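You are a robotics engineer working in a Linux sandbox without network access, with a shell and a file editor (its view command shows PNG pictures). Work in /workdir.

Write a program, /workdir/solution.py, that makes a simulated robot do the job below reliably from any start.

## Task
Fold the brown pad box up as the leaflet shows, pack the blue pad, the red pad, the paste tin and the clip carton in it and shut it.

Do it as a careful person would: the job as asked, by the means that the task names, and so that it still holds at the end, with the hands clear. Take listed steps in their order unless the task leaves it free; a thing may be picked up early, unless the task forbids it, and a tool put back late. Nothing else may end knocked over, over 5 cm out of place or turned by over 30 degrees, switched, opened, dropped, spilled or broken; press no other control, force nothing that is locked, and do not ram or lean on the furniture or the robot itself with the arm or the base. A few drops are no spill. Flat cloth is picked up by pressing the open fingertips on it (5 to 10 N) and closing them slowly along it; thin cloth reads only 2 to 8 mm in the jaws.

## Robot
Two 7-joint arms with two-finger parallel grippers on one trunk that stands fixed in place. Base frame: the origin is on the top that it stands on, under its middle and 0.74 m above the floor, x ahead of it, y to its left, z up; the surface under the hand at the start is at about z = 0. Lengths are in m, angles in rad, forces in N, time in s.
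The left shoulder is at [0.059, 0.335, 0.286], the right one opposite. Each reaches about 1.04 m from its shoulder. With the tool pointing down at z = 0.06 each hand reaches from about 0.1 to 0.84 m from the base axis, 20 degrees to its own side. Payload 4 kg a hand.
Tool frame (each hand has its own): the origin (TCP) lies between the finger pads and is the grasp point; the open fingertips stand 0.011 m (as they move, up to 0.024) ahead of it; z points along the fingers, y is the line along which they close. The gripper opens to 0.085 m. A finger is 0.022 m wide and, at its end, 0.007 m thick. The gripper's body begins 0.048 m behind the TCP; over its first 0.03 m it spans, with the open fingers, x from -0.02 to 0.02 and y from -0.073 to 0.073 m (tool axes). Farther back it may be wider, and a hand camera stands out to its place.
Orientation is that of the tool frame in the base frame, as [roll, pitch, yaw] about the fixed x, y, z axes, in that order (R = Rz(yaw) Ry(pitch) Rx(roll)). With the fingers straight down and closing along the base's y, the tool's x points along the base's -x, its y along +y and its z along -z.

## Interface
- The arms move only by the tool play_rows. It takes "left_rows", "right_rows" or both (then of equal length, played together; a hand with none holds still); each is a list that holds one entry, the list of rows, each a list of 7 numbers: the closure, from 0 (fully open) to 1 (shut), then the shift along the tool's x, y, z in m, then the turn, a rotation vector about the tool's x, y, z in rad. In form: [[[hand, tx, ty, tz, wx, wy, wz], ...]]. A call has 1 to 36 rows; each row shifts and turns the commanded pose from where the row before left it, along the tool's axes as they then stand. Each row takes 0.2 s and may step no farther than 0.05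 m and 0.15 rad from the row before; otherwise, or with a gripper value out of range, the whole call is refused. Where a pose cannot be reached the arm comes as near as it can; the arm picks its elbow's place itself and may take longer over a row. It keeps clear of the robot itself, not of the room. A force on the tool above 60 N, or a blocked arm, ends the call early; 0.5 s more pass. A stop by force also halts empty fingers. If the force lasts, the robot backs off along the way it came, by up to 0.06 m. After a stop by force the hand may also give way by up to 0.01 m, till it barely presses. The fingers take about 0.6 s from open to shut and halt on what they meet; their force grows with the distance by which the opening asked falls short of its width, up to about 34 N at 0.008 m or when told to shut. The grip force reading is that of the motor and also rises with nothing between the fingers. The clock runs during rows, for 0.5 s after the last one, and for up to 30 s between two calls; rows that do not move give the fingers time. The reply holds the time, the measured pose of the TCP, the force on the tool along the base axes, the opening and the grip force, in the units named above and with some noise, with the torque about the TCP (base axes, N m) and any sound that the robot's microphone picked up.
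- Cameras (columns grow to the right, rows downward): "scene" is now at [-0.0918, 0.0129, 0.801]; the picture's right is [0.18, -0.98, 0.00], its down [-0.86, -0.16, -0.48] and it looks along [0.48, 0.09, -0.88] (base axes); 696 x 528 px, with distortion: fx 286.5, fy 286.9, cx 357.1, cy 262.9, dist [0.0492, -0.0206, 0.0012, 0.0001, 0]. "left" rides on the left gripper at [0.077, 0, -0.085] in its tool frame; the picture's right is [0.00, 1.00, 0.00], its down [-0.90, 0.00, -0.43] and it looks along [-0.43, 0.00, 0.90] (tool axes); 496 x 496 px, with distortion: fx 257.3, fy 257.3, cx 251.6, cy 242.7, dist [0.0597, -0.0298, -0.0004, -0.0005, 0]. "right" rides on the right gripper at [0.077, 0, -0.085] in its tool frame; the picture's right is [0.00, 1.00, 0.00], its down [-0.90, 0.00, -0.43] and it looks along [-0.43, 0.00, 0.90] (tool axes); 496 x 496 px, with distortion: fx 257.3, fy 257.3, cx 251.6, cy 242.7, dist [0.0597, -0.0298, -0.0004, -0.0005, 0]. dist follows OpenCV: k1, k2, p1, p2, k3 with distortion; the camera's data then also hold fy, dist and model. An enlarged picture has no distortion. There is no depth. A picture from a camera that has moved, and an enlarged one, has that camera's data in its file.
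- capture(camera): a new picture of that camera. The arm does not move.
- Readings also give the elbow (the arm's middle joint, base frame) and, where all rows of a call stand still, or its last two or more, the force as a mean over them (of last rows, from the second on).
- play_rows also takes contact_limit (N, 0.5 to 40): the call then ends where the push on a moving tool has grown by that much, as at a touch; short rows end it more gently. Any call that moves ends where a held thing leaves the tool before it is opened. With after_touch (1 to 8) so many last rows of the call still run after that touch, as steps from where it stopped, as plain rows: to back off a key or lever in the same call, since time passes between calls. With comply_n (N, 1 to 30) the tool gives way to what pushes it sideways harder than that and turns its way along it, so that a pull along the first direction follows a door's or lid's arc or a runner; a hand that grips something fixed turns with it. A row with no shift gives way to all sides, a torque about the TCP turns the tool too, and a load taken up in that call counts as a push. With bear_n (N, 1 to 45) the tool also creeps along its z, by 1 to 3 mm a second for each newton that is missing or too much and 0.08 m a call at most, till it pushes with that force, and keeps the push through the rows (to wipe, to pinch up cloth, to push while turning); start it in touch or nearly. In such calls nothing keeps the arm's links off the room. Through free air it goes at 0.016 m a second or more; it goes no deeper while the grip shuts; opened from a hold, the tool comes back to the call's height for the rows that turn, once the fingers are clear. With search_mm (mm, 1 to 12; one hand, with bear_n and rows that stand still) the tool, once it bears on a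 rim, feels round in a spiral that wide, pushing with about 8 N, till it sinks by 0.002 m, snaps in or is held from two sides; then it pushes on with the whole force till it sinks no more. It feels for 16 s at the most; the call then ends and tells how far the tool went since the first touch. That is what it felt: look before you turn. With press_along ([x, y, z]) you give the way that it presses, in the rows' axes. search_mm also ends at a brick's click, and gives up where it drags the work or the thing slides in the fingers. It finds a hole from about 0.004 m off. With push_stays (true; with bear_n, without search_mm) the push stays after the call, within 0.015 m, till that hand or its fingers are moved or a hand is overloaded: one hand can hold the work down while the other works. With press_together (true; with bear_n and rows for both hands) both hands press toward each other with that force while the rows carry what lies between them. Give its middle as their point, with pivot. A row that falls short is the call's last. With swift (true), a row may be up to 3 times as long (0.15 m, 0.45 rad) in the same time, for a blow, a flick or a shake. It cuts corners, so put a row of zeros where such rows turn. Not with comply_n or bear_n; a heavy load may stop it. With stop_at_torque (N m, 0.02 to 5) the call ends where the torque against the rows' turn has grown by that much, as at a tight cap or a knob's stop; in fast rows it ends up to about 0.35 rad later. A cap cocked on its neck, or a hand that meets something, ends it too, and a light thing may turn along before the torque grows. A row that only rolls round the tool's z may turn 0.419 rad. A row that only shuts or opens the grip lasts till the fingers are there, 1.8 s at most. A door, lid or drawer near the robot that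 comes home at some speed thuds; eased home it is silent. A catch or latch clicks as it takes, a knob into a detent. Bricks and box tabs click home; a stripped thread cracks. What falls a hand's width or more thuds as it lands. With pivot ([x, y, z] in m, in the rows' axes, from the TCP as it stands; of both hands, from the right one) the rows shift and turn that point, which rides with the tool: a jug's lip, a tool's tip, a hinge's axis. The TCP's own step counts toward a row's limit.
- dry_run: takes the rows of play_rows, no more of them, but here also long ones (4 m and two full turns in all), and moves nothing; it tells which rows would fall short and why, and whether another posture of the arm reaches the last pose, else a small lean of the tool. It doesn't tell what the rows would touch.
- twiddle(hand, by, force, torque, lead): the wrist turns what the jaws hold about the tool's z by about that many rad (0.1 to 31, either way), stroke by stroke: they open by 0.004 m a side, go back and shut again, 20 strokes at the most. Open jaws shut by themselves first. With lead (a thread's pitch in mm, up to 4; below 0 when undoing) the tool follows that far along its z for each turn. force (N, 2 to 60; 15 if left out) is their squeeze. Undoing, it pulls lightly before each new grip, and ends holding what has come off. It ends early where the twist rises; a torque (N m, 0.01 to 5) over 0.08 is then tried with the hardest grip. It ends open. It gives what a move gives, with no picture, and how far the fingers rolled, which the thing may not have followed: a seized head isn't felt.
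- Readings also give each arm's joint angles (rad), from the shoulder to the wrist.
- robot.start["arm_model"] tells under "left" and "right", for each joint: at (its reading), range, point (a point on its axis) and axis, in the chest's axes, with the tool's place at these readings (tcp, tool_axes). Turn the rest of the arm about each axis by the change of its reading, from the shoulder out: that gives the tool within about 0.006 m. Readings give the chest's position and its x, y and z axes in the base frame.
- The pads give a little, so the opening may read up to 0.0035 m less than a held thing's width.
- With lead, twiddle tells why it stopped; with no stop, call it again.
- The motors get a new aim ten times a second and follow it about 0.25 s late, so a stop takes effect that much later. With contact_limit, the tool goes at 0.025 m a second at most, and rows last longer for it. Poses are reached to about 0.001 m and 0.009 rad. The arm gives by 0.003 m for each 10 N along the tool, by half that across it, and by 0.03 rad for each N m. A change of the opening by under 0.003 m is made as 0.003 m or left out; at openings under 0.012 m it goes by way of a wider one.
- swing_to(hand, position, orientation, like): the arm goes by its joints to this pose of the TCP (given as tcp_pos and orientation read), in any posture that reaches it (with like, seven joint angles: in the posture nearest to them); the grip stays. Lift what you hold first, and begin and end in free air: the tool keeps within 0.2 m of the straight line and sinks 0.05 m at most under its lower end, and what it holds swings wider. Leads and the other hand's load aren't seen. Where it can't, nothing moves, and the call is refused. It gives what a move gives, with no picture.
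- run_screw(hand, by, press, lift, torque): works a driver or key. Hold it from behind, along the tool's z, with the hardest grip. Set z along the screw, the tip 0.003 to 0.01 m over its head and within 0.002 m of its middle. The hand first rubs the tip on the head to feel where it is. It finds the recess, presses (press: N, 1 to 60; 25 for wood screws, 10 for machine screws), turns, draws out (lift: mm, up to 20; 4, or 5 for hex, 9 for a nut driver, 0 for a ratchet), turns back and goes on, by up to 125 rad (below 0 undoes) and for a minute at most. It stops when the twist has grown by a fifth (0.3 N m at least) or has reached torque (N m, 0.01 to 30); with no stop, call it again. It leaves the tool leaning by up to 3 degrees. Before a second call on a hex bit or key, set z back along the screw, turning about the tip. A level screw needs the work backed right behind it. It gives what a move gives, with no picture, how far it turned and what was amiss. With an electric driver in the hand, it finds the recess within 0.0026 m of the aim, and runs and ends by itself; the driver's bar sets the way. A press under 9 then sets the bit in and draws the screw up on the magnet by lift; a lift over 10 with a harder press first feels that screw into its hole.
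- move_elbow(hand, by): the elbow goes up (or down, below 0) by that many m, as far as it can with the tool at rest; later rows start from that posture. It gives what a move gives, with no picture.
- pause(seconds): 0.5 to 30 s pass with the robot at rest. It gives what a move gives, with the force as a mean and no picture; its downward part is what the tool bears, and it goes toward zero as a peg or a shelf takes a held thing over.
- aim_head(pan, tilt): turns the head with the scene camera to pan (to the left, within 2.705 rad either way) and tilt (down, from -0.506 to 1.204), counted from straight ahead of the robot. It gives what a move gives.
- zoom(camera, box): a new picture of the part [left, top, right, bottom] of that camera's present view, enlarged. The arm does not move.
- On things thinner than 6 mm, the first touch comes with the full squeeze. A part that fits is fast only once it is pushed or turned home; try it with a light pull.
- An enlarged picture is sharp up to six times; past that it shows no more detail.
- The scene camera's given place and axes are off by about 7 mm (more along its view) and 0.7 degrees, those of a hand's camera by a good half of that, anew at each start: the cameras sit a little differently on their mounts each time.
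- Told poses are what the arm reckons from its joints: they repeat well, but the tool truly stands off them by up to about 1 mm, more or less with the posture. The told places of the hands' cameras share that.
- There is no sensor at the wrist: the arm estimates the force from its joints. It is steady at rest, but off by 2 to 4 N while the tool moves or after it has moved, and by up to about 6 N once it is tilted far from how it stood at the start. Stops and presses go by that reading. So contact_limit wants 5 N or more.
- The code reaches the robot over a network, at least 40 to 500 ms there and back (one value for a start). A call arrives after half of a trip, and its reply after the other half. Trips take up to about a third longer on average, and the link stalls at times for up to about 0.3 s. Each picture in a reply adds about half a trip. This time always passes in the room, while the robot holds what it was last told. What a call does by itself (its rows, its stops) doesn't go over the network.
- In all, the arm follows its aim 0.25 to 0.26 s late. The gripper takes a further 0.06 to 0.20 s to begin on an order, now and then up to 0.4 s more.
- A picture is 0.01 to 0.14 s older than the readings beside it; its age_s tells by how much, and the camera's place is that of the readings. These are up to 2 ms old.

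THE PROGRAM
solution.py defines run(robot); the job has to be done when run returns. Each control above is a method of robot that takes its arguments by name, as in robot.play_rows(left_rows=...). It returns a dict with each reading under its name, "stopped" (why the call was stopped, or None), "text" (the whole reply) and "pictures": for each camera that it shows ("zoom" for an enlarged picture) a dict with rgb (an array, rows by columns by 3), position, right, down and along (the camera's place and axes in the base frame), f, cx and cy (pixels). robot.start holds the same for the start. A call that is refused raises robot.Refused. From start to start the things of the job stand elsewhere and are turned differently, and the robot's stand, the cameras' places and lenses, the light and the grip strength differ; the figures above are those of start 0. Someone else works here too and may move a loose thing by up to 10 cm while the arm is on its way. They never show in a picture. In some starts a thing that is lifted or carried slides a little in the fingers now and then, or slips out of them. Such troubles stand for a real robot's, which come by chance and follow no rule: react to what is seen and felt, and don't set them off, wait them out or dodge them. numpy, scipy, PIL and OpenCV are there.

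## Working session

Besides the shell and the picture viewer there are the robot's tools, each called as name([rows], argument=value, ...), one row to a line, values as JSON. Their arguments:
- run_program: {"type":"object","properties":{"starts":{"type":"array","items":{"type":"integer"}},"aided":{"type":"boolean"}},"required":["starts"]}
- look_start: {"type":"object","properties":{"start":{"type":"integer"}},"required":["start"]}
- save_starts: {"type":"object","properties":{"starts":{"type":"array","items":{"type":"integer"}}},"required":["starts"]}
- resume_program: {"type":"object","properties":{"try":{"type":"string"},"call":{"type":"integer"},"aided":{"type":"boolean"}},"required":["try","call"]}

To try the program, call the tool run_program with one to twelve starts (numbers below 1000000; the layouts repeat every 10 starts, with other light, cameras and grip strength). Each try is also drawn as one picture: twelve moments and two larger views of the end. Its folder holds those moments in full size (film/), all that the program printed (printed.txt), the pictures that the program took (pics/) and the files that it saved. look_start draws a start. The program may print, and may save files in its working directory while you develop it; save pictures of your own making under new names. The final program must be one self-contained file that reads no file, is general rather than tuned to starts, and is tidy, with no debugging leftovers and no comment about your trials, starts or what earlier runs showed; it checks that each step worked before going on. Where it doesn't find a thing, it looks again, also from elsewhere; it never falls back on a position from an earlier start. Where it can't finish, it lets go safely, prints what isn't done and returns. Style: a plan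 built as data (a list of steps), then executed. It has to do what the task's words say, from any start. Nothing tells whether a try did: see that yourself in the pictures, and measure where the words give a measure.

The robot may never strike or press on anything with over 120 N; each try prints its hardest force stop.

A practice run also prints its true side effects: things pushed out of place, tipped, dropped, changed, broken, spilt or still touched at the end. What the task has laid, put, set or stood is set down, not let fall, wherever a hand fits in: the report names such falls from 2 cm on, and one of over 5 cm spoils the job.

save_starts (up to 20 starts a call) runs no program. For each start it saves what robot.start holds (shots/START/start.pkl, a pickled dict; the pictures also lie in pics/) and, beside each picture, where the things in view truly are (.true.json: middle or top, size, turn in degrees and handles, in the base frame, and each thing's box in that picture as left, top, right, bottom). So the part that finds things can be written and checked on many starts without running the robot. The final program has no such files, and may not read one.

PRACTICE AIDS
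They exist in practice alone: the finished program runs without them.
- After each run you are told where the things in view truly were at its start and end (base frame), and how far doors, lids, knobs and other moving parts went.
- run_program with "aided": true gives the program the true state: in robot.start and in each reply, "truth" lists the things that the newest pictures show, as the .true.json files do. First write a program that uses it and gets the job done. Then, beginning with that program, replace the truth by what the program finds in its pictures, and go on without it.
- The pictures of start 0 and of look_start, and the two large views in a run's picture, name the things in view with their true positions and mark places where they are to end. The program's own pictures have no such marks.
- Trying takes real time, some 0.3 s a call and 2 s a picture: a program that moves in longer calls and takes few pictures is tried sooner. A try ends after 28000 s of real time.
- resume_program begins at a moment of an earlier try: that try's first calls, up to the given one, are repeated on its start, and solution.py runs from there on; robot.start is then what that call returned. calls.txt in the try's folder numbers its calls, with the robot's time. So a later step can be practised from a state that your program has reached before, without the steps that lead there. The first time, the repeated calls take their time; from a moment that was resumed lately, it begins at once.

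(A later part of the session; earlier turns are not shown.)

```bash
cd /workdir; sed -n 361,702p src/d_strokes.py
```

```text
                for _, axes in square_leans(LEFT, (lean,), (0,), (1, 3))]

    def twist(self, place, spots):
        return ((spots[:, 1] - 0.05 * place) / 0.12) ** 2 + (spots[:, 0] + 0.064) * 8

    def folds(self, angle):
        return {"back": angle, "lid": -0.2 * angle}

    def spot(self, place):
        return -0.175, place * 0.1123, 0.019


class Roll(Stroke):
    """Shut fingers roll the inner wall over the ears and down, so that its crease breaks."""

    moving, spots = FRONT_PARTS, REAR_SPOTS
    stages = [{}, {"front": 90, "rim": 55}, {"front": 90, "rim": 90}, {"front": 90, "rim": 95, "inner": 55}]
    result, hold = {"front": 41, "rim": 57, "inner": 26}, 28
    # (v, z) of the tip's rear edge
    path = [(0.12, 0.02), (0.085, 0.025), (0.072, 0.034), (0.066, 0.046), (0.056, 0.056), (0.04, 0.058), (0.03, 0.054),
            (0.026, 0.046), (0.026, 0.036), (0.029, 0.026), (0.034, 0.018), (0.038, 0.014)]

    def choices(self):
        return [(penalty + abs(place), axes, place) for place in (0, 0.03, -0.03)
                for penalty, axes in square_leans(AHEAD, SIDEWAYS[:5], (0, 10), (1, 3))]

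    @staticmethod
    def tip(axes, place, v, z):
        return stylus(np.array([v, place, z]), axes, AHEAD, UP)

    def keys(self, axes, place):
        return [self.tip(axes, place, *self.path[k]) for k in (0, 3, 7, 11)]

    def perform(self, hand, helper):
        hand.move(hand.keys[1])
        hand.move(*[self.tip(hand.axes, hand.place, *spot) for spot in self.path[:9]], step=0.007)
        for spot in self.path[9:]:
            hand.move(self.tip(hand.axes, hand.place, *spot), step=0.006)
            if hand.force()[2] > 25:
                break
        hand.move(*[self.tip(hand.axes, hand.place, *spot) for spot in self.path[9:3:-1]], step=0.01)


class Pinch(Stroke):
    """One finger holds the front wall up while the other brings the inner wall down and its tabs home."""

    moving, spots = FRONT_PARTS, REAR_SPOTS
    hold = 38
    result = dict.fromkeys(FRONT_PARTS + ("left side", "right side", "left front ear", "right front ear"), 90)
    stages = [{}, {"front": 90}, {"front": 90, "rim": 100}, result]
    # (v, z) of the outer fingertip, outward lean, opening
    path = [(0.118, 0.022, 36, 0.085), (0.085, 0.03, 36, 0.085), (0.064, 0.037, 36, 0.085), (0.064, 0.037, 36, 0.043),
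            (0.064, 0.034, 22, 0.038), (0.064, 0.028, 7, 0.033), (0.064, 0.018, 0, 0.029), (0.0645, 0.0045, 0, 0.029)]

    def choices(self):
        return [(penalty + abs(place), axes, place) for place in (0, 0.03, -0.03)
                for penalty, axes in square_leans(AHEAD, SIDEWAYS[:5], (0,), (1, 3))]

    def twist(self, place, spots):
        return ((spots[:, 1] - place) / (0.06 - spots[:, 0])) ** 2

    @staticmethod
    def astride(axes, place, v, z, lean, opening):
        axes = turn(LEFT, rad(lean)) @ axes
        front = axes[:, 1] * np.sign(axes[0, 1])
        tip = np.array([v, place, z + FINGER_HALF_WIDTH * abs(axes[2, 0])])
        return Pose(tip - front * opening / 2 - axes[:, 2] * reach(opening), axes, opening)

    def keys(self, axes, place):
        return [self.astride(axes, place, *self.path[k]) for k in (0, 2, 5, 7)]

    def perform(self, hand, helper):
        def astride(*spot):
            return self.astride(hand.axes, hand.place, *spot)

        hand.move(hand.keys[1])
        hand.move(*[astride(*spot) for a, b in zip(self.path, self.path[1:]) for spot in np.linspace(a, b, 7)[1:]])
        hand.move(*[astride(0.0655, 0.005, 0, opening) for opening in (0.026, 0.023, 0.02)])
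        # The tabs rub hard on the base, so the arm helps the jaws by pulling away from the hand that holds.
        home = astride(0.0655, 0.005, 0, 0.01)._replace(opening=0)
        away = unit([0.06 - helper.place[0], hand.place - helper.place[1], 0])
        for pull in (0, 0.008, 0.016, 0.023, 0.029, 0.035):
            hand.move(*[home._replace(at=home.at + away * pull)] * 3, step=0.005)
            if hand.opening() < 0.012 or hand.force() @ away < -36:
                break
        hand.move(home, step=0.005)
        hand.grip(0.035 if hand.opening() < 0.012 else FULL_OPENING)

    def let_go(self, hand):
        hand.grip(FULL_OPENING)


class Close(Stroke):
    """Shut fingers push the lid up and over from behind, back the rear wall, and at last press the lid home."""

    moving, hover = LID_PARTS, 0.17
    ajar, start = 62, 20
    stages = [{}, {"back": 90}, {"back": 90, "lid": ajar}, {"back": 90, "lid": 80}, {"back": 90, "lid": 90}]
    result = {"back": 88, "lid": 92, "tuck": 87}
    meetings = ((slice(0, 4), 1), (3, 2), (4, 2), (4, 3), (5, 3))

    def choices(self):
        return [(penalty + 4 * abs(place), axes, place) for place in (0, 0.025, -0.025)
                for penalty, axes in square_leans(-AHEAD, SIDEWAYS[:5], (0, 10), (0, 2))]

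    def helper(self, box):
        return Tuck()

    def twist(self, place, spots):
        return 20 * np.abs(spots - place)

    @staticmethod
    def behind(axes, place, angle, off=0.0):
        """The tip behind the lid, which stands at that angle from flat."""
        box = ORIGIN.folded({"back": min(angle, 90), "lid": max(angle - 90, 0)})
        if angle < 90:
            return stylus(box.at(-0.2255, place, 0, "lid") - UP * 0.014 - AHEAD * off, axes, -AHEAD, UP)
        spot = box.at(np.interp(angle, (90, 110, 150), (-0.21, -0.205, -0.165)), place, -off, "lid")
        return edge_on(spot, axes, AHEAD, box.way(0, 0, -1, "lid"))

    @staticmethod
    def backing(axes, place, z, off=0.0):
        return stylus(np.array([-0.0655 - off, place, z]), axes, -AHEAD, UP)

    @staticmethod
    def pressing(axes, place, z):
        return stylus(np.array([-0.01, place, z]), axes, UP)

    def keys(self, axes, place):
        return ([self.behind(axes, place, *a) for a in ((self.start, 0.015), (90,), (90 + self.ajar,))]
                + [self.backing(axes, place, 0.028), self.pressing(axes, place, 0.056)])

    def settle(self, helper):
        near = Tuck.stopping(helper.axes, helper.place, 0.01)
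        helper.move(hovering(near), near, helper.keys[1])

    def perform(self, hand, helper):
        rear, front = (hand.axes, hand.place), (helper.axes, helper.place)
        hand.move(hand.keys[1], *[self.behind(*rear, a) for a in np.linspace(self.start, 120, 16)])
        out = Tuck.stopping(*front, 0.06)
        helper.move(out)
        hand.move(*[self.behind(*rear, a) for a in np.linspace(120, 90 + self.ajar, 10)])
        hand.job.look({"back": 90, "lid": self.ajar}, ("tuck",))
        tuck = hand.job.box.folds["tuck"]
        over = Tuck.on_tuck(*front, self.ajar, tuck, 0.012)
        helper.move(out._replace(at=np.append(out.at[:2], over.at[2])), over,
                    Tuck.on_tuck(*front, self.ajar + 2, tuck + 10), step=0.015)
        hand.move(self.behind(*rear, 90 + self.ajar, 0.008), self.backing(*rear, 0.08, 0.015),
                  self.backing(*rear, 0.028, 0.015), step=0.02)
        hand.move(self.backing(*rear, 0.028, -0.003), step=0.005)
        for spot in Tuck.path:
            helper.move(Tuck.on_tuck(*front, *spot), step=0.004)
        helper.shift(AHEAD * 0.001)
        hand.move(self.backing(*rear, 0.028, 0.006), self.backing(*rear, 0.075, 0.006),
                  self.pressing(*rear, 0.075), self.pressing(*rear, 0.056))
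        helper.shift((0.03, 0, 0.005))
        hand.move(self.pressing(*rear, 0.043), step=0.002)
        hand.move(self.pressing(*rear, 0.055), step=0.003)


class Tuck(Stroke):
    """Shut fingers keep the tray from sliding, then fold the tuck in behind the front wall."""

    moving = LID_PARTS + FRONT_PARTS
    stages = [{}, {"back": 90, "lid": Close.ajar}, {"back": 90, "lid": 80}]
    # (lid, tuck, how far the tip is sent into the card)
    path = [(64, 70, -0.002), (65, 85, -0.004), (66, 100, -0.006), (70, 102, -0.007), (74, 102, -0.007), (78, 100, -0.007)]

    def choices(self):
        return [(penalty / 4 + 4 * abs(place), axes, place) for place in (0, 0.025, -0.025)
                for penalty, axes in square_leans(AHEAD, SIDEWAYS[:3], (30,), (1, 3))]

    @staticmethod
    def stopping(axes, place, off=0.0):
        return edge_on(np.array([0.0655 + off, place, 0.025]), axes, -AHEAD, AHEAD)

    @staticmethod
    def on_tuck(axes, place, lid, tuck, off=0.0):
        box = ORIGIN.folded({"back": 90, "lid": lid, "tuck": tuck})
        return edge_on(box.at(-0.2425, place, -off, "tuck"), axes, -AHEAD, box.way(0, 0, -1, "tuck"))

    def keys(self, axes, place):
        return [self.stopping(axes, place), self.on_tuck(axes, place, Close.ajar, 45), self.on_tuck(axes, place, 78, 100)]



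# ---------------------------------------------------------------- sliding the box and carrying things

def detour(start, via, goal, room, scale, count):
    """A short path of even steps, near a first guess, along which room(points) stays above zero as far as it can."""
    random = np.random.default_rng(0)
    blend = np.maximum(1 - np.abs(np.linspace(0, 4, 25)[:, None] - np.arange(5)), 0)
    corners = np.array([start, (start + via) / 2, via, (via + goal) / 2, goal])
    for scatter in np.geomspace(0.07, 0.004, 40):
        trials = corners + blend[::6, 1:4] @ random.normal(0, scatter, (50, 3, len(start))) / scale
        trials[0] = corners
        paths = blend @ trials
        steps = norm(np.diff(paths, axis=1) * scale, axis=-1)
        costs = np.sqrt(24 * (steps ** 2).sum(1)) + 20 * (np.maximum(-room(paths)[:, 1:], 0) * (0.02 + steps) * 12).sum(1)
        corners = trials[costs.argmin()]
    along = np.append(0, np.cumsum(steps[costs.argmin()]))
    even = np.linspace(0, along[-1], count + 1)
    return np.column_stack([np.interp(even, along, column) for column in paths[costs.argmin()].T]), costs.min()


def scattered(points, places):
    """Points of the box, for many places of it."""
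    return points @ np.swapaxes(about(UP, places[..., 2]), -1, -2) + places[..., None, :] * [1, 1, 0]


class Slide(Stroke):
    """Both hands press on the flat blank and take it through some places."""

    hold, tolerance = 10, 0.025
    spots = (grid((0.135, 0.085, 0.0, -0.085, -0.14, -0.2), (-0.09, 0, 0.09))
             + grid((0.085, 0, -0.085), (-0.138, 0.138)) + grid((-0.24,), (-0.07, 0, 0.07)))

    def __init__(self, box, places):
        self.steps = [Box([*box.local(Box(place).at(0, 0))[:2], place[2] - box.place[2]]) for place in places]
        self.meetings = [(k, k) for k in range(len(places) + 1)]

    def choices(self):
        return [(penalty, axes, spot) for penalty, axes in free_leans((0, 25), 6) for spot in self.spots]

    def keys(self, axes, place):
        return [stylus(step.at(*place, CARD), axes, UP) for step in self.steps]

    def twist(self, place, spots):
        return (0.22 / np.maximum(norm(spots - place, axis=1), 0.01)) ** 3

    def helper(self, box):
        return self

    def perform(self, hand, helper):
        rig, paths = hand.rig, {}
        for one in (hand, helper):
            self.settle(one)
            depth = rig.aim[one.name].at[2] - one.keys[1].at[2]
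            paths[one.name] = [pose._replace(at=pose.at + UP * depth) for pose in one.world(one.keys[1:])]
        count = int(max(norm(b.at - a.at) for path in paths.values() for a, b in zip(path, path[1:])) / 0.012) + 1
        rig.play({name: [a._replace(at=at) for a, b in zip(path, path[1:]) for at in np.linspace(a.at, b.at, count + 1)[1:]]
                  for name, path in paths.items()})
        for one in (hand, helper): show(rig, one.name, 'drag')  #D


class Tow(Slide):
    """One hand pinches a side that stands, and takes the box through some places."""

    tolerance = 0.008

    def __init__(self, box, places):
        super().__init__(box, places)
        self.sides = [side for side, name in ((1, "left side"), (-1, "right side")) if box.folds[name] > 60]

    def choices(self):
        return [(penalty, axes, (v, side * 0.119, 0.03)) for side in self.sides for v in (0, 0.03, -0.03)
                for penalty, axes in square_leans(LEFT, SIDEWAYS, (0,), (1, 3))]

    def keys(self, axes, place):
        turned = [step.frame()[0] @ axes for step in self.steps]
        return [Pose(step.at(*place) - axes[:, 2] * SHUT_REACH, axes, 0.03) for step, axes in zip(self.steps, turned)]

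    def obstacles(self, box):
        return [(box.standing(), FINGERTIPS)] * 2

    def helper(self, box):
        return None

    def perform(self, hand):
        hand.move(hand.keys[1])
        hand.grip(0)
        hand.move(*[key._replace(opening=0) for key in hand.keys[1:]], step=0.015)
        hand.grip(0.03)


Thing = namedtuple("Thing", "at heading")  # the middle of its underside, and the direction of its length


class Pack:
    """Take a thing from above and set it down in the tray."""

    fair, result = 2.0, {}

    def __init__(self, name, width, lengthwise, spot):
        self.name, self.width, self.spot = name, width, spot
        self.cameras = (np.pi / 2, -np.pi / 2) if lengthwise else (0, np.pi)
        self.round = name == "paste tin"

    def swept(self, box):
        return box.standing()

    def menus(self, box):
        return None

    def holding(self, arm, at, camera, opening, most=3):
        """The grip on the thing when its underside is at a point; near the shoulder the wrist has to lean away."""
        away = (at - arm.shoulder) * [1, 1, 0]
        axes = leaning(unit(away), np.clip((0.27 - norm(away)) * 170, 0, most), level(camera))
        return Pose(at - axes[:, 2] * (reach(self.width) + 0.002), axes, opening)

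    def taking(self, arm, thing, camera):
        return self.holding(arm, thing.at, camera, min(self.width + 0.022, FULL_OPENING))

    def paths(self, arms, hand, bench, thing, box):
        """Ways for the thing's underside, on either side of the mast: low, but over the wall of the tray."""
        lid = box.standing(set(PANELS) - set(LID_PARTS))
        lid = lid[lid[:, 2] > 0.042][::2] * [1, 1, 0]
        keep_off = [(np.array(spot), distance) for spot, distance in (
            ((0.02, 0, 0), 0.135), ((-0.05, 0, 0), 0.135), (arms[hand].column[0], 0.21), (arms[OTHER[hand]].column[0], 0.16))]

        def room(points):
            points = points @ np.eye(2, 3)
            return np.min([norm(points - spot, axis=-1) - distance for spot, distance in keep_off]
                          + [bench.support(points) - 0.05, bench.apart(points) - 0.06,
                             gap(points[..., None, :], 0.0, lid, 0.07)], 0)

        start, goal = thing.at[:2], box.at(*self.spot)[:2]
        vias = [(start + goal) / 2]
        if to_segment(np.zeros(2), start, goal) < 0.16:
            vias = [side * 0.17 * unit(goal - start)[::-1] * [1, -1] for side in (1, -1)]
        for via in vias:
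            points = detour(start, via, goal, room, 1.0, 12)[0] @ np.eye(2, 3)
            outside = (np.abs(box.local(points)[:, :2]) - [0.066, 0.121]).max(1)
            points[:, 2] = np.where(outside < 0.11, 0.052, 0.04)
            if gap(points * [1, 1, 0], 0.0, lid, 0.05) > 0 and bench.support(points).min() > 0.01:
                yield points

    def menu(self, arms, hand, bench, thing, box):
        picks = np.arange(8) * np.pi / 4 if self.round else np.add(self.cameras, thing.heading)
        arm, options = arms[hand], []
        for points in self.paths(arms, hand, bench, thing, box):
            along = np.linspace(0, 1, len(points))
            for pick, put, extra, timing in itertools.product(picks, self.cameras, (0, -1, 1), (1, 0.5, 2)):
                spin = wrap(box.place[2] + np.pi / 2 + put - pick) + 2 * np.pi * extra
                if abs(spin) < 4.5:
                    take = self.taking(arm, thing, pick)
                    carried = [self.holding(arm, point, pick + spin * f ** timing, self.width, 3 + 40 * f * (1 - f))
                               for point, f in zip(points, along)]
                    leave = self.holding(arm, box.at(*self.spot, CARD), pick + spin, self.width)
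                    options.append(Option(0.15 * abs(spin) + 0.2 * abs(np.log(timing)),
                                          [hovering(take, 0.12), take, *carried, leave], None, pick - thing.heading))
        return options and make_menu(options, [(box.standing(), FINGERTIPS)] * len(options[0].keys))._replace(first=8)
```

```bash
cd /workdir; cat src/e_job.py
```

```text
# ---------------------------------------------------------------- the job

def side(name):
    return Crease(name + " side", (0, 0.04, -0.04), 145, 88, carried=(name + " front ear", name + " back ear"), press=25)


def wing(name):
    return Crease(name + " wing", (0, 0.012, -0.012), 160, 97, LID_SPOTS, press=10)


PLAN = [
    ("fold the left side up", side("left")),
    ("fold the right side up", side("right")),
    ("turn the left front ear in", Ear("left front ear", 150)),
    ("turn the right front ear in", Ear("right front ear", 150)),
    ("turn the left back ear in", Ear("left back ear", 165)),
    ("turn the right back ear in", Ear("right back ear", 165)),
    ("crease the top of the front wall", Crease("rim", (0, 0.03, -0.03), 140, 64, carried=("inner", "front"), edge=20)),
    ("raise the front wall", RaiseFront()),
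    ("roll the front wall over the ears", Roll()),
    ("press its tabs into the slots", Pinch()),
    ("fold the left wing of the lid up", wing("left")),
    ("fold the right wing of the lid up", wing("right")),
    ("fold the tuck of the lid up", Crease("tuck", (0, 0.04, -0.04, 0.075, -0.075), 105, 41, TUCK_SPOTS, edge=21)),
    ("raise the back wall", RaiseBack()),
    ("pack the blue pad", Pack("blue pad", 0.045, False, (-0.027, -0.053))),
    ("pack the red pad", Pack("red pad", 0.045, False, (-0.027, 0.053))),
    ("pack the paste tin", Pack("paste tin", 0.044, True, (0.022, 0.055))),
    ("pack the clip carton", Pack("clip carton", 0.07, True, (0.022, -0.035))),
    ("shut the lid", Close()),
]


def apart(a, b):
    """How far two places of the box differ, as the way that its corners would have to go."""
    return norm(a[..., :2] - b[..., :2], axis=-1) + 0.2 * np.abs(wrap(a[..., 2] - b[..., 2]))


class Job:
    def __init__(self, robot):
        self.rig = Rig(robot)
        self.eyes = Eyes(self.rig)
        self.box, self.things, self.place = None, {}, None

    # ------------------------------------------------------------ looking

    def look(self, folds=None, judged=(), cameras=("scene", *HANDS)):
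        self.box = self.box.folded(folds or {})
        pics = self.eyes.look(self.box.points(), cameras[::-1])
        note(self, pics, 'look', judged)
        KNOWN.update(self.box.folds)
        self.box = true_box()

    def look_round(self):
        views = self.eyes.panorama()
        self.box = true_box()
        self.things = true_things()
        note(self, views, 'round', ())
        self.rig.bench = survey(views, self.rig.shape(), true_board())
        spots = np.array([t.at for t in self.things.values()])  #D
        self.eyes.face(spots.mean(0))  #D
        note(self, [self.eyes.scene, self.eyes.closeup(np.vstack([spots + d for d in np.vstack([np.eye(3), -np.eye(3)]) * 0.08]))], 'board', ())  #D
        self.eyes.face(self.box.at(-0.05, 0))  #D

    def calibrate(self, hands):
        """Look at the flat blank from two opposite sides, which shows how the cameras sit on their mounts."""
        rig, views = self.rig, []
        options = [Option(6 * norm(np.add(spot, (0.03, 0))), [Pose(np.array([*spot, 0.2]) + 0.03 * level(a), tool_axes(-UP, level(a)), 0.0)], None, a)
                   for spot in grid((-0.1, -0.03, 0.04, 0.1), (-0.07, 0, 0.07)) for a in np.arange(12) * np.pi / 6]
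        for hand in hands:
            found = ways(rig.arms, hand, placed(make_menu(options), self.box), rig.bench, rig.joints(hand))
            couples = sorted(itertools.combinations(found[:150], 2), key=lambda two: sum(way.cost for way in two)
                             + 2 * np.cos(two[0].option.place - two[1].option.place) + 0.1 * np.abs(two[0].joints - two[1].joints).max())
            for way in couples[0] if couples else ():
                if rig.take_places([way], self.obstacles()):
                    rig.grip(hand, 0)
                    views.append(self.eyes.view(hand))
        self.stand_clear()
        views += self.eyes.look(self.box.points(), ("scene",))
        note(self, views, 'calib', ())

    def obstacles(self):
        return self.box.standing()

    # ------------------------------------------------------------ choosing

    def teams(self, stroke, menus, box, count=1, now=False, tried=()):
        """The cheapest ways to do a stroke, as (cost, worker, helper); now counts in the travel from the present postures."""
        rig, found = self.rig, []

        def ways_of(hand, menu, most):
            return ways(rig.arms, hand, placed(menu, box), rig.bench, rig.joints(hand) if now else None, most, tried)

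        for hand, other in OTHER.items():
            workers = ways_of(hand, menus[0], 80 if now else 30)
            if len(menus) == 1:
                found += [(way.cost, way) for way in workers]
            elif workers:
                found += pairs(workers, ways_of(other, menus[1], 300), stroke, count)
        return sorted(found, key=lambda team: team[0])[:count]

    def carries(self, pack, box):
        rig, thing = self.rig, self.things[pack.name]
        return sorted((way for hand in HANDS for way in ways(
            rig.arms, hand, pack.menu(rig.arms, hand, rig.bench, thing, box), rig.bench, rig.joints(hand))), key=lambda way: way.cost)

    def roomy_places(self, swept):
        """Places where the blank lies on the bench and its flaps clear the robot, with a penalty for each, the best first."""
        bench, arms = self.rig.bench, self.rig.arms.values()
        places = np.array([self.box.place, *itertools.product(CELLS[24:-24:2], CELLS[16:-16:2], rad(np.arange(-180, 180, 15)))])
        body, flat = (np.vstack([ORIGIN.spread(name, PANELS[name].outline) for name in names]) for names in (("base", "lid"), PANELS))
        places = places[bench.support(scattered(body, places)).min(1) > 0.01]
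        margin = bench.margin(scattered(flat, places)).min(1)
        places, margin = places[margin > 0.012], margin[margin > 0.012]
        swept = np.unique(np.round(swept / 0.03), axis=0) * 0.03
        room = to_capsules(scattered(swept, places), 0, MAST + [arm.column for arm in arms])
        far = np.max([norm(places[:, :2] - arm.shoulder[:2], axis=1) for arm in arms], 0)
        penalty = 6 * np.maximum(1 - room / 0.14, 0) ** 2 + 3 * np.maximum(1 - margin / 0.06, 0) ** 2 + 10 * np.maximum(far - 0.65, 0)
        order = np.argsort(penalty + 2 * apart(places, self.box.place))
        order = order[room[order] > 0.03][:300]
        return places[order], penalty[order]

    def awkwardness(self, step, box, menus):
        """How much more a step costs at a place than where there is plenty of room."""
        found = [team[0] for team in self.teams(step, menus, box)] if menus else [way.cost for way in self.carries(step, box)]
        return max(min(found, default=np.inf) - step.fair, 0)

    def choose_places(self, steps):
        """A place for the box at each step, so that all have room and it is seldom moved.

        The cheapest sequence is found from hopeful guesses, which are replaced by true costs along it till none is left."""
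        states = [ORIGIN.folded(self.box.folds)]
        for step in steps:
            states.append(states[-1].folded(step.result))
        menus = [step.menus(state) for step, state in zip(steps, states)]
        places, penalty = self.roomy_places(np.vstack([step.swept(state) for step, state in zip(steps, states)]))
        if not len(places):
            raise Failed("there is no room to work on the box")
        distance = apart(places[:, None], places)
        moves = np.where(distance > 0, 1.2 + 5 * distance, 0)
        extra, known = np.zeros((len(steps), len(places))), np.zeros((len(steps), len(places)), bool)
        trouble, passable = np.ones(len(steps)), set()
        count = 0; t0 = time.time()  #D
        while True:
            total, sources = 2 * apart(places, self.box.place) + 0.5 * (apart(places, self.box.place) > 0), []
            for k in range(len(steps)):
                through = total[:, None] + moves + 100 * (k == 0) * (distance > 0)
                sources.append(through.argmin(0))
                total = through.min(0) + extra[k] + penalty / len(steps)
            if not np.isfinite(total.min()):
                raise Failed("there is no room to work on the box")
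            path = [total.argmin()]
            for source in sources[:0:-1]:
                path.insert(0, source[path[0]])
            doubts = [k for k, n in enumerate(path) if not known[k, n]]
            tows = [tow for tow in zip(range(1, len(path)), path, path[1:]) if tow[1] != tow[2] and tow not in passable]
            if tows:
                k, a, b = tows[0]
                if self.course(states[k].moved(places[a]), places[b])[1] < 0.003:
                    passable.add(tows[0])
                else:
                    moves += 3 * np.exp(-(distance[a, :, None] ** 2 + distance[b] ** 2) / 0.06 ** 2) * (distance > 0)
                    moves[a, b] = np.inf
                    print('   no tow', k, places[a], places[b])  #D
            elif doubts:
                k = max(doubts, key=trouble.__getitem__)
                n = path[k]
                cost = self.awkwardness(steps[k], states[k].moved(places[n]), menus[k])
                extra[k] = np.where(known[k], extra[k], np.maximum(extra[k], min(cost, 4) * np.exp(-(distance[n] / 0.05) ** 2)))
                extra[k, n], known[k, n] = cost + cost ** 2 / 4, True
                trouble[k] += 0.3 * (min(cost, 8) - trouble[k])
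                count += 1  #D
            else:
                print('places', total.min(), count, len(places), '%.0fs' % (time.time() - t0), extra[range(len(path)), path].round(1))  #D
                for k, n in enumerate(path): (k == 0 or n != path[k - 1]) and print('   from', k, places[n] * [1, 1, 57.3])  #D
                return places[path]

    # ------------------------------------------------------------ doing

    def course(self, box, goal):
        """Places that lead the box to a goal, and by how much it comes too near to something on the way."""
        rig, here, shape = self.rig, box.place, box.moved(ORIGIN.place)
        rim = np.vstack([shape.spread(name, panel.outline) for name, panel in PANELS.items()])
        standing = np.unique(np.round(shape.standing() / 0.02), axis=0) * 0.02
        middles = np.array([[0.0, 0, 0], [-0.1, 0, 0]])
        posts = MAST[:-1] + [arm.column for arm in rig.arms.values()]

        def room(places):
            free = to_capsules(scattered(standing, places), 0.02, posts) if len(standing) else 1
            return np.minimum(np.minimum(rig.bench.margin(scattered(rim, places)).min(-1) - 0.02, free),
                              rig.bench.support(scattered(middles, places)).min(-1) - 0.06)

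        spin = wrap(goal[2] - here[2])
        goals = [np.append(goal[:2], here[2] + a) for a in (spin, spin - 2 * np.pi * np.sign(spin))[:1 + (abs(spin) > 2)]]
        path = np.linspace(here, goals[0], 25)
        least = min(room(path[[0, -1]]).min(), 0)
        if room(path).min() < least - 0.002:
            path = min((detour(here, (here + end) / 2, end, room, np.array([1, 1, 0.2]), 24) for end in goals),
                       key=lambda found: found[1])[0]
        return path, least - room(path).min() - 0.005

    def slide(self):
        """Bring the box to the place chosen for the work, in as few legs as the arms' reach allows."""
        kind = Tow if len(self.box.standing()) else Slide
        for _ in range(8):
            if apart(self.box.place, self.place) < kind.tolerance:
                return
            course, found = self.course(self.box, self.place)[0], []
            for share in (24, 18, 12, 6):
                stroke = kind(self.box, course[:share + 1:3])
                found += [(cost + (24 - share) / 3, course[share], stroke, team)
                          for cost, *team in self.teams(stroke, stroke.menus(self.box), self.box, 2, True)]
                if any(entry[0] < (30 - share) / 3 for entry in found):
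                    break
            for c_, goal, stroke, team in sorted(found, key=lambda entry: entry[0])[:5]:
                print('slide', self.box.place, '->', goal, [(w.hand, w.option.place) for w in team], '%.1f' % c_)  #D
                hands = self.take_up(stroke, team)
                if hands:
                    if apart(self.box.place, course[0]) < 0.012:
                        stroke.perform(*hands)
                        self.rig.rise(*HANDS)
                        self.box = self.box.moved(goal)
                        self.look()
                    break
            else:
                return

    def take_up(self, stroke, team):
        """Bring the hands over the box and look at it from there; gives the hands, if the arms can go on."""
        hands = [Hand(self, way) for way in team]
        if self.rig.take_places(team[::-1], self.obstacles()) and self.rig.reaches(stroke.rehearsal(*hands)):
            self.look()
            return hands
        return None

    def stand_clear(self):
        """Take both arms away from the box and out of the head's sight of it."""
        sight = np.linspace(self.box.points()[::12], MAST[-1][0], 8)[:-2].reshape(-1, 3)
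        for hand in HANDS * 2:
            self.rig.stand_aside(hand, sight, self.obstacles(), 0.02)

    def approach(self, stroke, tried):
        """Bring both hands over the box for a stroke, and let one take hold; ways like those tried before are shunned."""
        for attempt in range(8):
            if apart(self.box.place, self.place) > (0.02 if attempt else 0.03):
                self.slide()
            planned = self.box.place
            found = self.teams(stroke, stroke.menus(self.box), self.box, 3, True, tried)
            print('  costs', ['%.1f' % f[0] for f in found])  #D
            if not found or found[0][0] > stroke.fair + 2.5 and not attempt:
                continue
            _, *team = found[0]
            print('  ', *['%s z%s x%s %s c%.1f' % (w.hand, w.option.axes[:, 2].round(2), w.option.axes[:, 0].round(1), w.option.place, w.cost) for w in team])  #D
            hands = self.take_up(stroke, team)
            if hands and apart(self.box.place, planned) > 0.015:
                continue
            tried += team
            if hands:
                stroke.settle(hands[1])
                self.look(cameras=("scene", hands[0].name))
                return hands
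        raise Failed("the arms find no way to the box")

    def fold(self, stroke):
        """Do a stroke, and again till the box shows its result."""
        tried = []
        for _ in range(5):
            hand, helper = self.approach(stroke, tried)
            try:
                stroke.perform(hand, helper)
            except Stuck as trouble:
                print(f"  {trouble}")
                stroke.let_go(hand)
            self.rig.rise(hand.name, helper.name)
            self.look(stroke.result, stroke.moving)
            show(self.rig, hand.name, 'REST')  #D
            if stroke.done(self.box.folds):
                return
            print('   AGAIN')  #D
        raise Failed("the card does not stay as it should")

    def pack(self, pack):
        rig = self.rig
        self.things = true_things()
        if apart(self.box.place, self.place) > 0.03:
            self.slide()
        for way in self.carries(pack, self.box)[:6]:
            print('  ', way.hand, '%.1f' % way.cost)  #D
            hand, keys = way.hand, way.option.keys
            if rig.take_places([way], self.obstacles()) and rig.reaches({hand: keys[1:]}):
                break
        else:
            raise Failed("no arm can carry it")
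        note(self, [self.eyes.view(hand)], 'thing', ())
        self.things = true_things()
        thing = self.things[pack.name]
        take = pack.taking(rig.arms[hand], thing, way.option.place + thing.heading if not pack.round else np.arctan2(*keys[1].axes[1::-1, 0]))
        rig.move(hand, hovering(take, 0.05), step=0.02)
        note(self, [self.eyes.view(hand)], 'near', ())  #D
        rig.move(hand, take, step=0.02)
        rig.grip(hand, 0); show(rig, hand, 'grip')
        rig.move(hand, keys[2]._replace(opening=0), step=0.02)
        note(self, [self.eyes.view(hand)], 'held', ())  #D
        rig.move(hand, *[key._replace(opening=0) for key in keys[3:-1]], step=0.02); show(rig, hand, 'over')
        self.look()
        rig.move(hand, keys[-1]._replace(opening=0), step=0.01); show(rig, hand, 'down')
        rig.grip(hand, pack.width + 0.008)
        rig.rise(hand)
        self.look()
        t = TRUTH[pack.name]; print(pack.name, self.box.local(np.array(t['centre'])), t['yaw'], t['tilt'])  #D

    def prepare(self):
        self.look_round()
        self.calibrate(("left",))
        self.places = self.choose_places([step for _, step in PLAN])
        self.place = self.places[0]
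        self.eyes.face(Box(self.place).at(-0.05, 0))
        self.slide()
        self.calibrate(HANDS)

    def do(self, step):
        self.place = self.places[[s for _, s in PLAN].index(step)]
        (self.fold if isinstance(step, Stroke) else self.pack)(step)
```

```bash
cd /workdir; cat src/x_dev.py src/m1.py src/m2.py; cat dev/log.sh dev/folds.py dev/env.py
```

```text
np.set_printoptions(precision=3, suppress=True, linewidth=170)
import time, sys
NAMES = {'front': 'front wall', 'rim': 'wall top', 'inner': 'inner wall', 'back': 'back wall', 'lid': 'lid', 'tuck': 'lid flap'}
for a_, b_ in (('left', 'right'), ('right', 'left')):
    NAMES.update({a_ + ' side': b_ + ' side', a_ + ' front ear': b_ + ' front ear', a_ + ' back ear': b_ + ' back ear', a_ + ' wing': b_ + ' lid wing'})
TRUTH = {}
KNOWN = {}
MUTE = set()
TRAY = {'front': 89, 'rim': 82, 'inner': 97, 'left side': 90, 'right side': 90, 'left front ear': 90, 'right front ear': 90, 'left back ear': 77, 'right back ear': 77}
class Spy:
    def __init__(s, robot):
        s._r = robot; s.Refused = robot.Refused; s.start = dict(robot.start); s.calls = 0; s.t = robot.start['t']
        if 'arm_model' not in s.start: s.start['arm_model'] = MODEL; s.start['chest position'] = [0, 0, 0.2858]
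        s.note(s.start)
    def note(s, r):
        for t in r.get('truth', []) or []: TRUTH[t['name'].replace('brown pad box ', '')] = t
        if r.get('stopped'): print('   STOP', r['stopped'])
        if 't' in r: s.t = r['t']
        for l in r.get('text', '').split('\n'):
            if l and not l.startswith(('t:', 'left_', 'right_', 'chest', 'head', 'every row', 'stopped in', 'stops so far')) and 'fall short' not in l and 'joints allow' not in l and l != 'taken' and 'of its own' not in l: print('    >>', l[:150])
        return r
    def __getattr__(s, k):
        f = getattr(s._r, k)
        def g(**kw):
            s.calls += 1
            try: r = s.note(f(**kw))
            except s.Refused as e: print('   refused', k, e); raise
            if k == 'swing_to':
                d = np.abs(np.array(r[kw['hand'] + '_joint angles']) - kw['like']).max()
                if d > 0.15: print('   swing off like by %.2f' % d, np.array(r[kw['hand'] + '_joint angles']), np.array(kw['like']))
            if k == 'pause' and 0: pass
            if k == 'dry_run' and 'fall short' in r['text']: print('   dry', r['text'][:260])
            return r
        return g
def true_box():
    t = TRUTH['brown pad box']; a = rad(t['yaw'] - 90)
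    if 'left side' in TRUTH and 'right side' in TRUTH:
        l, r = np.array(TRUTH['right side']['pivot']), np.array(TRUTH['left side']['pivot'])
        b = np.arctan2(l[1] - r[1], l[0] - r[0]) - np.pi / 2
        if abs(wrap(2 * (b - a))) < rad(3): a = b
    return Box([*t['centre'][:2], a], dict(KNOWN, **{k: TRUTH[n]['now'] for k, n in NAMES.items() if n in TRUTH}))
def true_things():
    return {k: Thing(np.array([*TRUTH[k]['centre'][:2], TRUTH[k]['foot_top_z'][0]]), rad(TRUTH[k]['yaw'])) for k in ('blue pad', 'red pad', 'paste tin', 'clip carton') if k in TRUTH}
SHORT = {'front': 'F', 'rim': 'R', 'inner': 'I', 'back': 'B', 'lid': 'L', 'tuck': 'T', 'left side': 'lS', 'right side': 'rS', 'left front ear': 'lfe', 'right front ear': 'rfe', 'left back ear': 'lbe', 'right back ear': 'rbe', 'left wing': 'lW', 'right wing': 'rW'}
def show(rig, hand, what):
    b = true_box(); R = b.frame()[0]
    print('  %-7s' % what, ' '.join('%s%.0f' % (s, b.folds[k]) for k, s in SHORT.items() if abs(b.folds[k]) > 1 and k not in MUTE), '| lag', np.round(rig.lag(hand) @ R * 1e3).astype(int), 'F', np.round(rig.force(hand) @ R).astype(int),
          'w%.0f' % (rig.measured(hand).opening * 1e3), '| %.3f %.3f %.0f t%s' % (*b.place[:2], np.rad2deg(b.place[2]), TRUTH['brown pad box']['tilt']), '#%d %.0fs' % (rig.robot.calls, rig.robot.t))

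def true_board():
    c = np.array([TRUTH[k]['centre'] for k in ('blue pad', 'red pad', 'paste tin', 'clip carton')]); d = c[0] - c[-1]
    l = np.abs((GROUND - c.mean(0)) @ turn(UP, np.arctan2(d[1], d[0])))
    return (l[..., 1] < 0.075) & (l[..., 0] < 0.17)
import pickle
def keep(name, obj):
    pickle.dump(obj, open(name + '.pkl', 'wb'))
def snap(rig, tag, box=None, cams=('scene', 'left', 'right')):
    pics = {}
    for c in cams:
        if c == 'scene' and box is not None: r = rig.call('zoom', camera=c, box=box); pics[c] = r['pictures']['zoom']
        else: r = rig.call('capture', camera=c); pics[c] = r['pictures'][c]
    keep('snap_%03d_%s' % (rig.robot.calls, tag), dict(pics=pics, truth=dict(TRUTH), reading={k: v for k, v in rig.reading.items() if k not in ('pictures', 'truth', 'text')}, model=rig.robot.start['arm_model']))
    return pics
def proj(pic, P):
    P = np.asarray(P, float) - pic['position']; z = P @ pic['along']
    return np.stack([pic['f'] * (P @ pic['right']) / z + pic['cx'], pic['f'] * (P @ pic['down']) / z + pic['cy']], -1)

def note(job, views, tag, judged):
    import copy
    rig = job.rig
    pics = [(v.camera, dict(v.picture, rgb=cv2.imencode('.png', v.picture['rgb'])[1])) for v in views]
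    keep('snap_%04d_%s' % (rig.robot.calls, tag), dict(pics=pics, truth=copy.deepcopy(TRUTH), judged=judged, place=job.box.place, folds=job.box.folds, body=rig.shape(), step=getattr(job, 'doing', None),
         mounts=copy.deepcopy(job.eyes.mounts), reading={k: v for k, v in rig.reading.items() if k not in ('pictures', 'truth', 'text')}))
def run(robot):
    try: run_(robot)
    except Exception as e:
        import traceback; traceback.print_exc(limit=-2, file=sys.stdout)
    print('-' * 2000)
def run_(robot):
    robot = Spy(robot)
    job = Job(robot)
    job.prepare()
    for k, (name, step) in enumerate(PLAN):
        print('==', k, name, '#%d' % robot.calls); job.doing = k
        job.do(step)
        MUTE.update(p for p in getattr(step, 'result', ()) if 'wing' in p or k == 9)
        if k == 9: MUTE.update(('left back ear', 'right back ear'))
    job.stand_clear()
    job.look(); MUTE.clear(); show(job.rig, 'left', 'END')
def run(robot):
    try: run_(robot)
    except Exception as e:
        import traceback; traceback.print_exc(limit=-2, file=sys.stdout)
    print('-' * 2000)
def run_(robot):
    robot = Spy(robot)
    job = Job(robot); rig = job.rig
    rig.call('capture', camera='scene'); job.box = true_box(); R = job.box.frame()[0]
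    MUTE.update(k for k in PANELS if 'ear' in k or 'side' in k)
    st = Pinch(); axes = R.T @ rig.measured('right').axes
    hand = Hand(job, Way('right', Option(0, [None] + st.keys(axes, 0), axes, 0), 0, 0, 0, 0))
    helper = Hand(job, Way('left', Option(0, None, axes, (-0.045, 0.03)), 0, 0, 0, 0))
    rig.shift('left', -UP * 0.003); print(rig.force('left'))
    move = Hand.move
    def spy(self, *a, **k):
        move(self, *a, **k); print('      holder', (rig.force('left') @ R).round(), rig.reading['right_grip_force'])
    Hand.move = spy
    st.perform(hand, helper); rig.rise('right'); show(rig, 'right', 'rest')
# log.sh RUN FROM TO : steps FROM..TO of a run, shortened
grep -v '^-*$' /workdir/runs/$1/printed.txt | sed -n "/^== $2 /,/^== $3 /p" | sed 's/ lbe[0-9]* rbe[0-9]*//; s/; the commanded pose.*//; s/(the readings.*//; s/  */ /g' | cut -c1-${4:-170}
import sys; sys.path.insert(0,'/workdir/dev')
from env import *
for d in sys.argv[1:]:
    print(d); last=None
    for f in sorted(glob.glob(f'/workdir/runs/{d}/snap_*look.pkl')):
        s=pickle.load(open(f,'rb'))
        if not s['judged']: continue
        settruth(s['truth']); b=true_box()
        print(f[-13:-9],s['step'],' '.join('%s%.0f'%(t,b.folds[k]) for k,t in SHORT.items() if abs(b.folds[k])>1))
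import sys,time,pickle,glob,json; sys.path.insert(0,'/workdir/dev')
import fake, vis, numpy as np
exec(''.join(open('/workdir/src/'+f).read() for f in ('a_geom.py','b_arm.py','c_rig.py','c_sight.py','d_strokes.py','../dev/model.py','x_dev.py','e_job.py')))
def settruth(T):
    TRUTH.clear()
    for t in (T.values() if isinstance(T,dict) else T): TRUTH[t['name'].replace('brown pad box ','')]=t
def err(b,t): d=t.local(b.at(0,0)); return np.array([d[0]*1e3,d[1]*1e3,np.rad2deg(wrap(b.place[2]-t.place[2]))]).round(1)
def overlay(view,rgb,box,k=2,names=PANELS):
    im=cv2.resize(np.clip((rgb/255.)**0.8*255,0,255).astype(np.uint8)[:,:,::-1],None,fx=k,fy=k,interpolation=cv2.INTER_CUBIC)
    P,D=visible_edges(box,view.pose()[0],names); uv,n=traced(view,P,D); c,u=view.edge(uv[:,None],n[:,None])
    for q,cc,uu in zip(uv,c[:,0],u[:,0]):
        x,y=np.rint((q+0.5)*k-0.5).astype(int)
        if 0<=x<im.shape[1]-1 and 0<=y<im.shape[0]-1: im[y:y+2,x:x+2]=(255,0,0) if not uu else (0,255,0) if cc>0.4 else (0,0,255)
    return im
```

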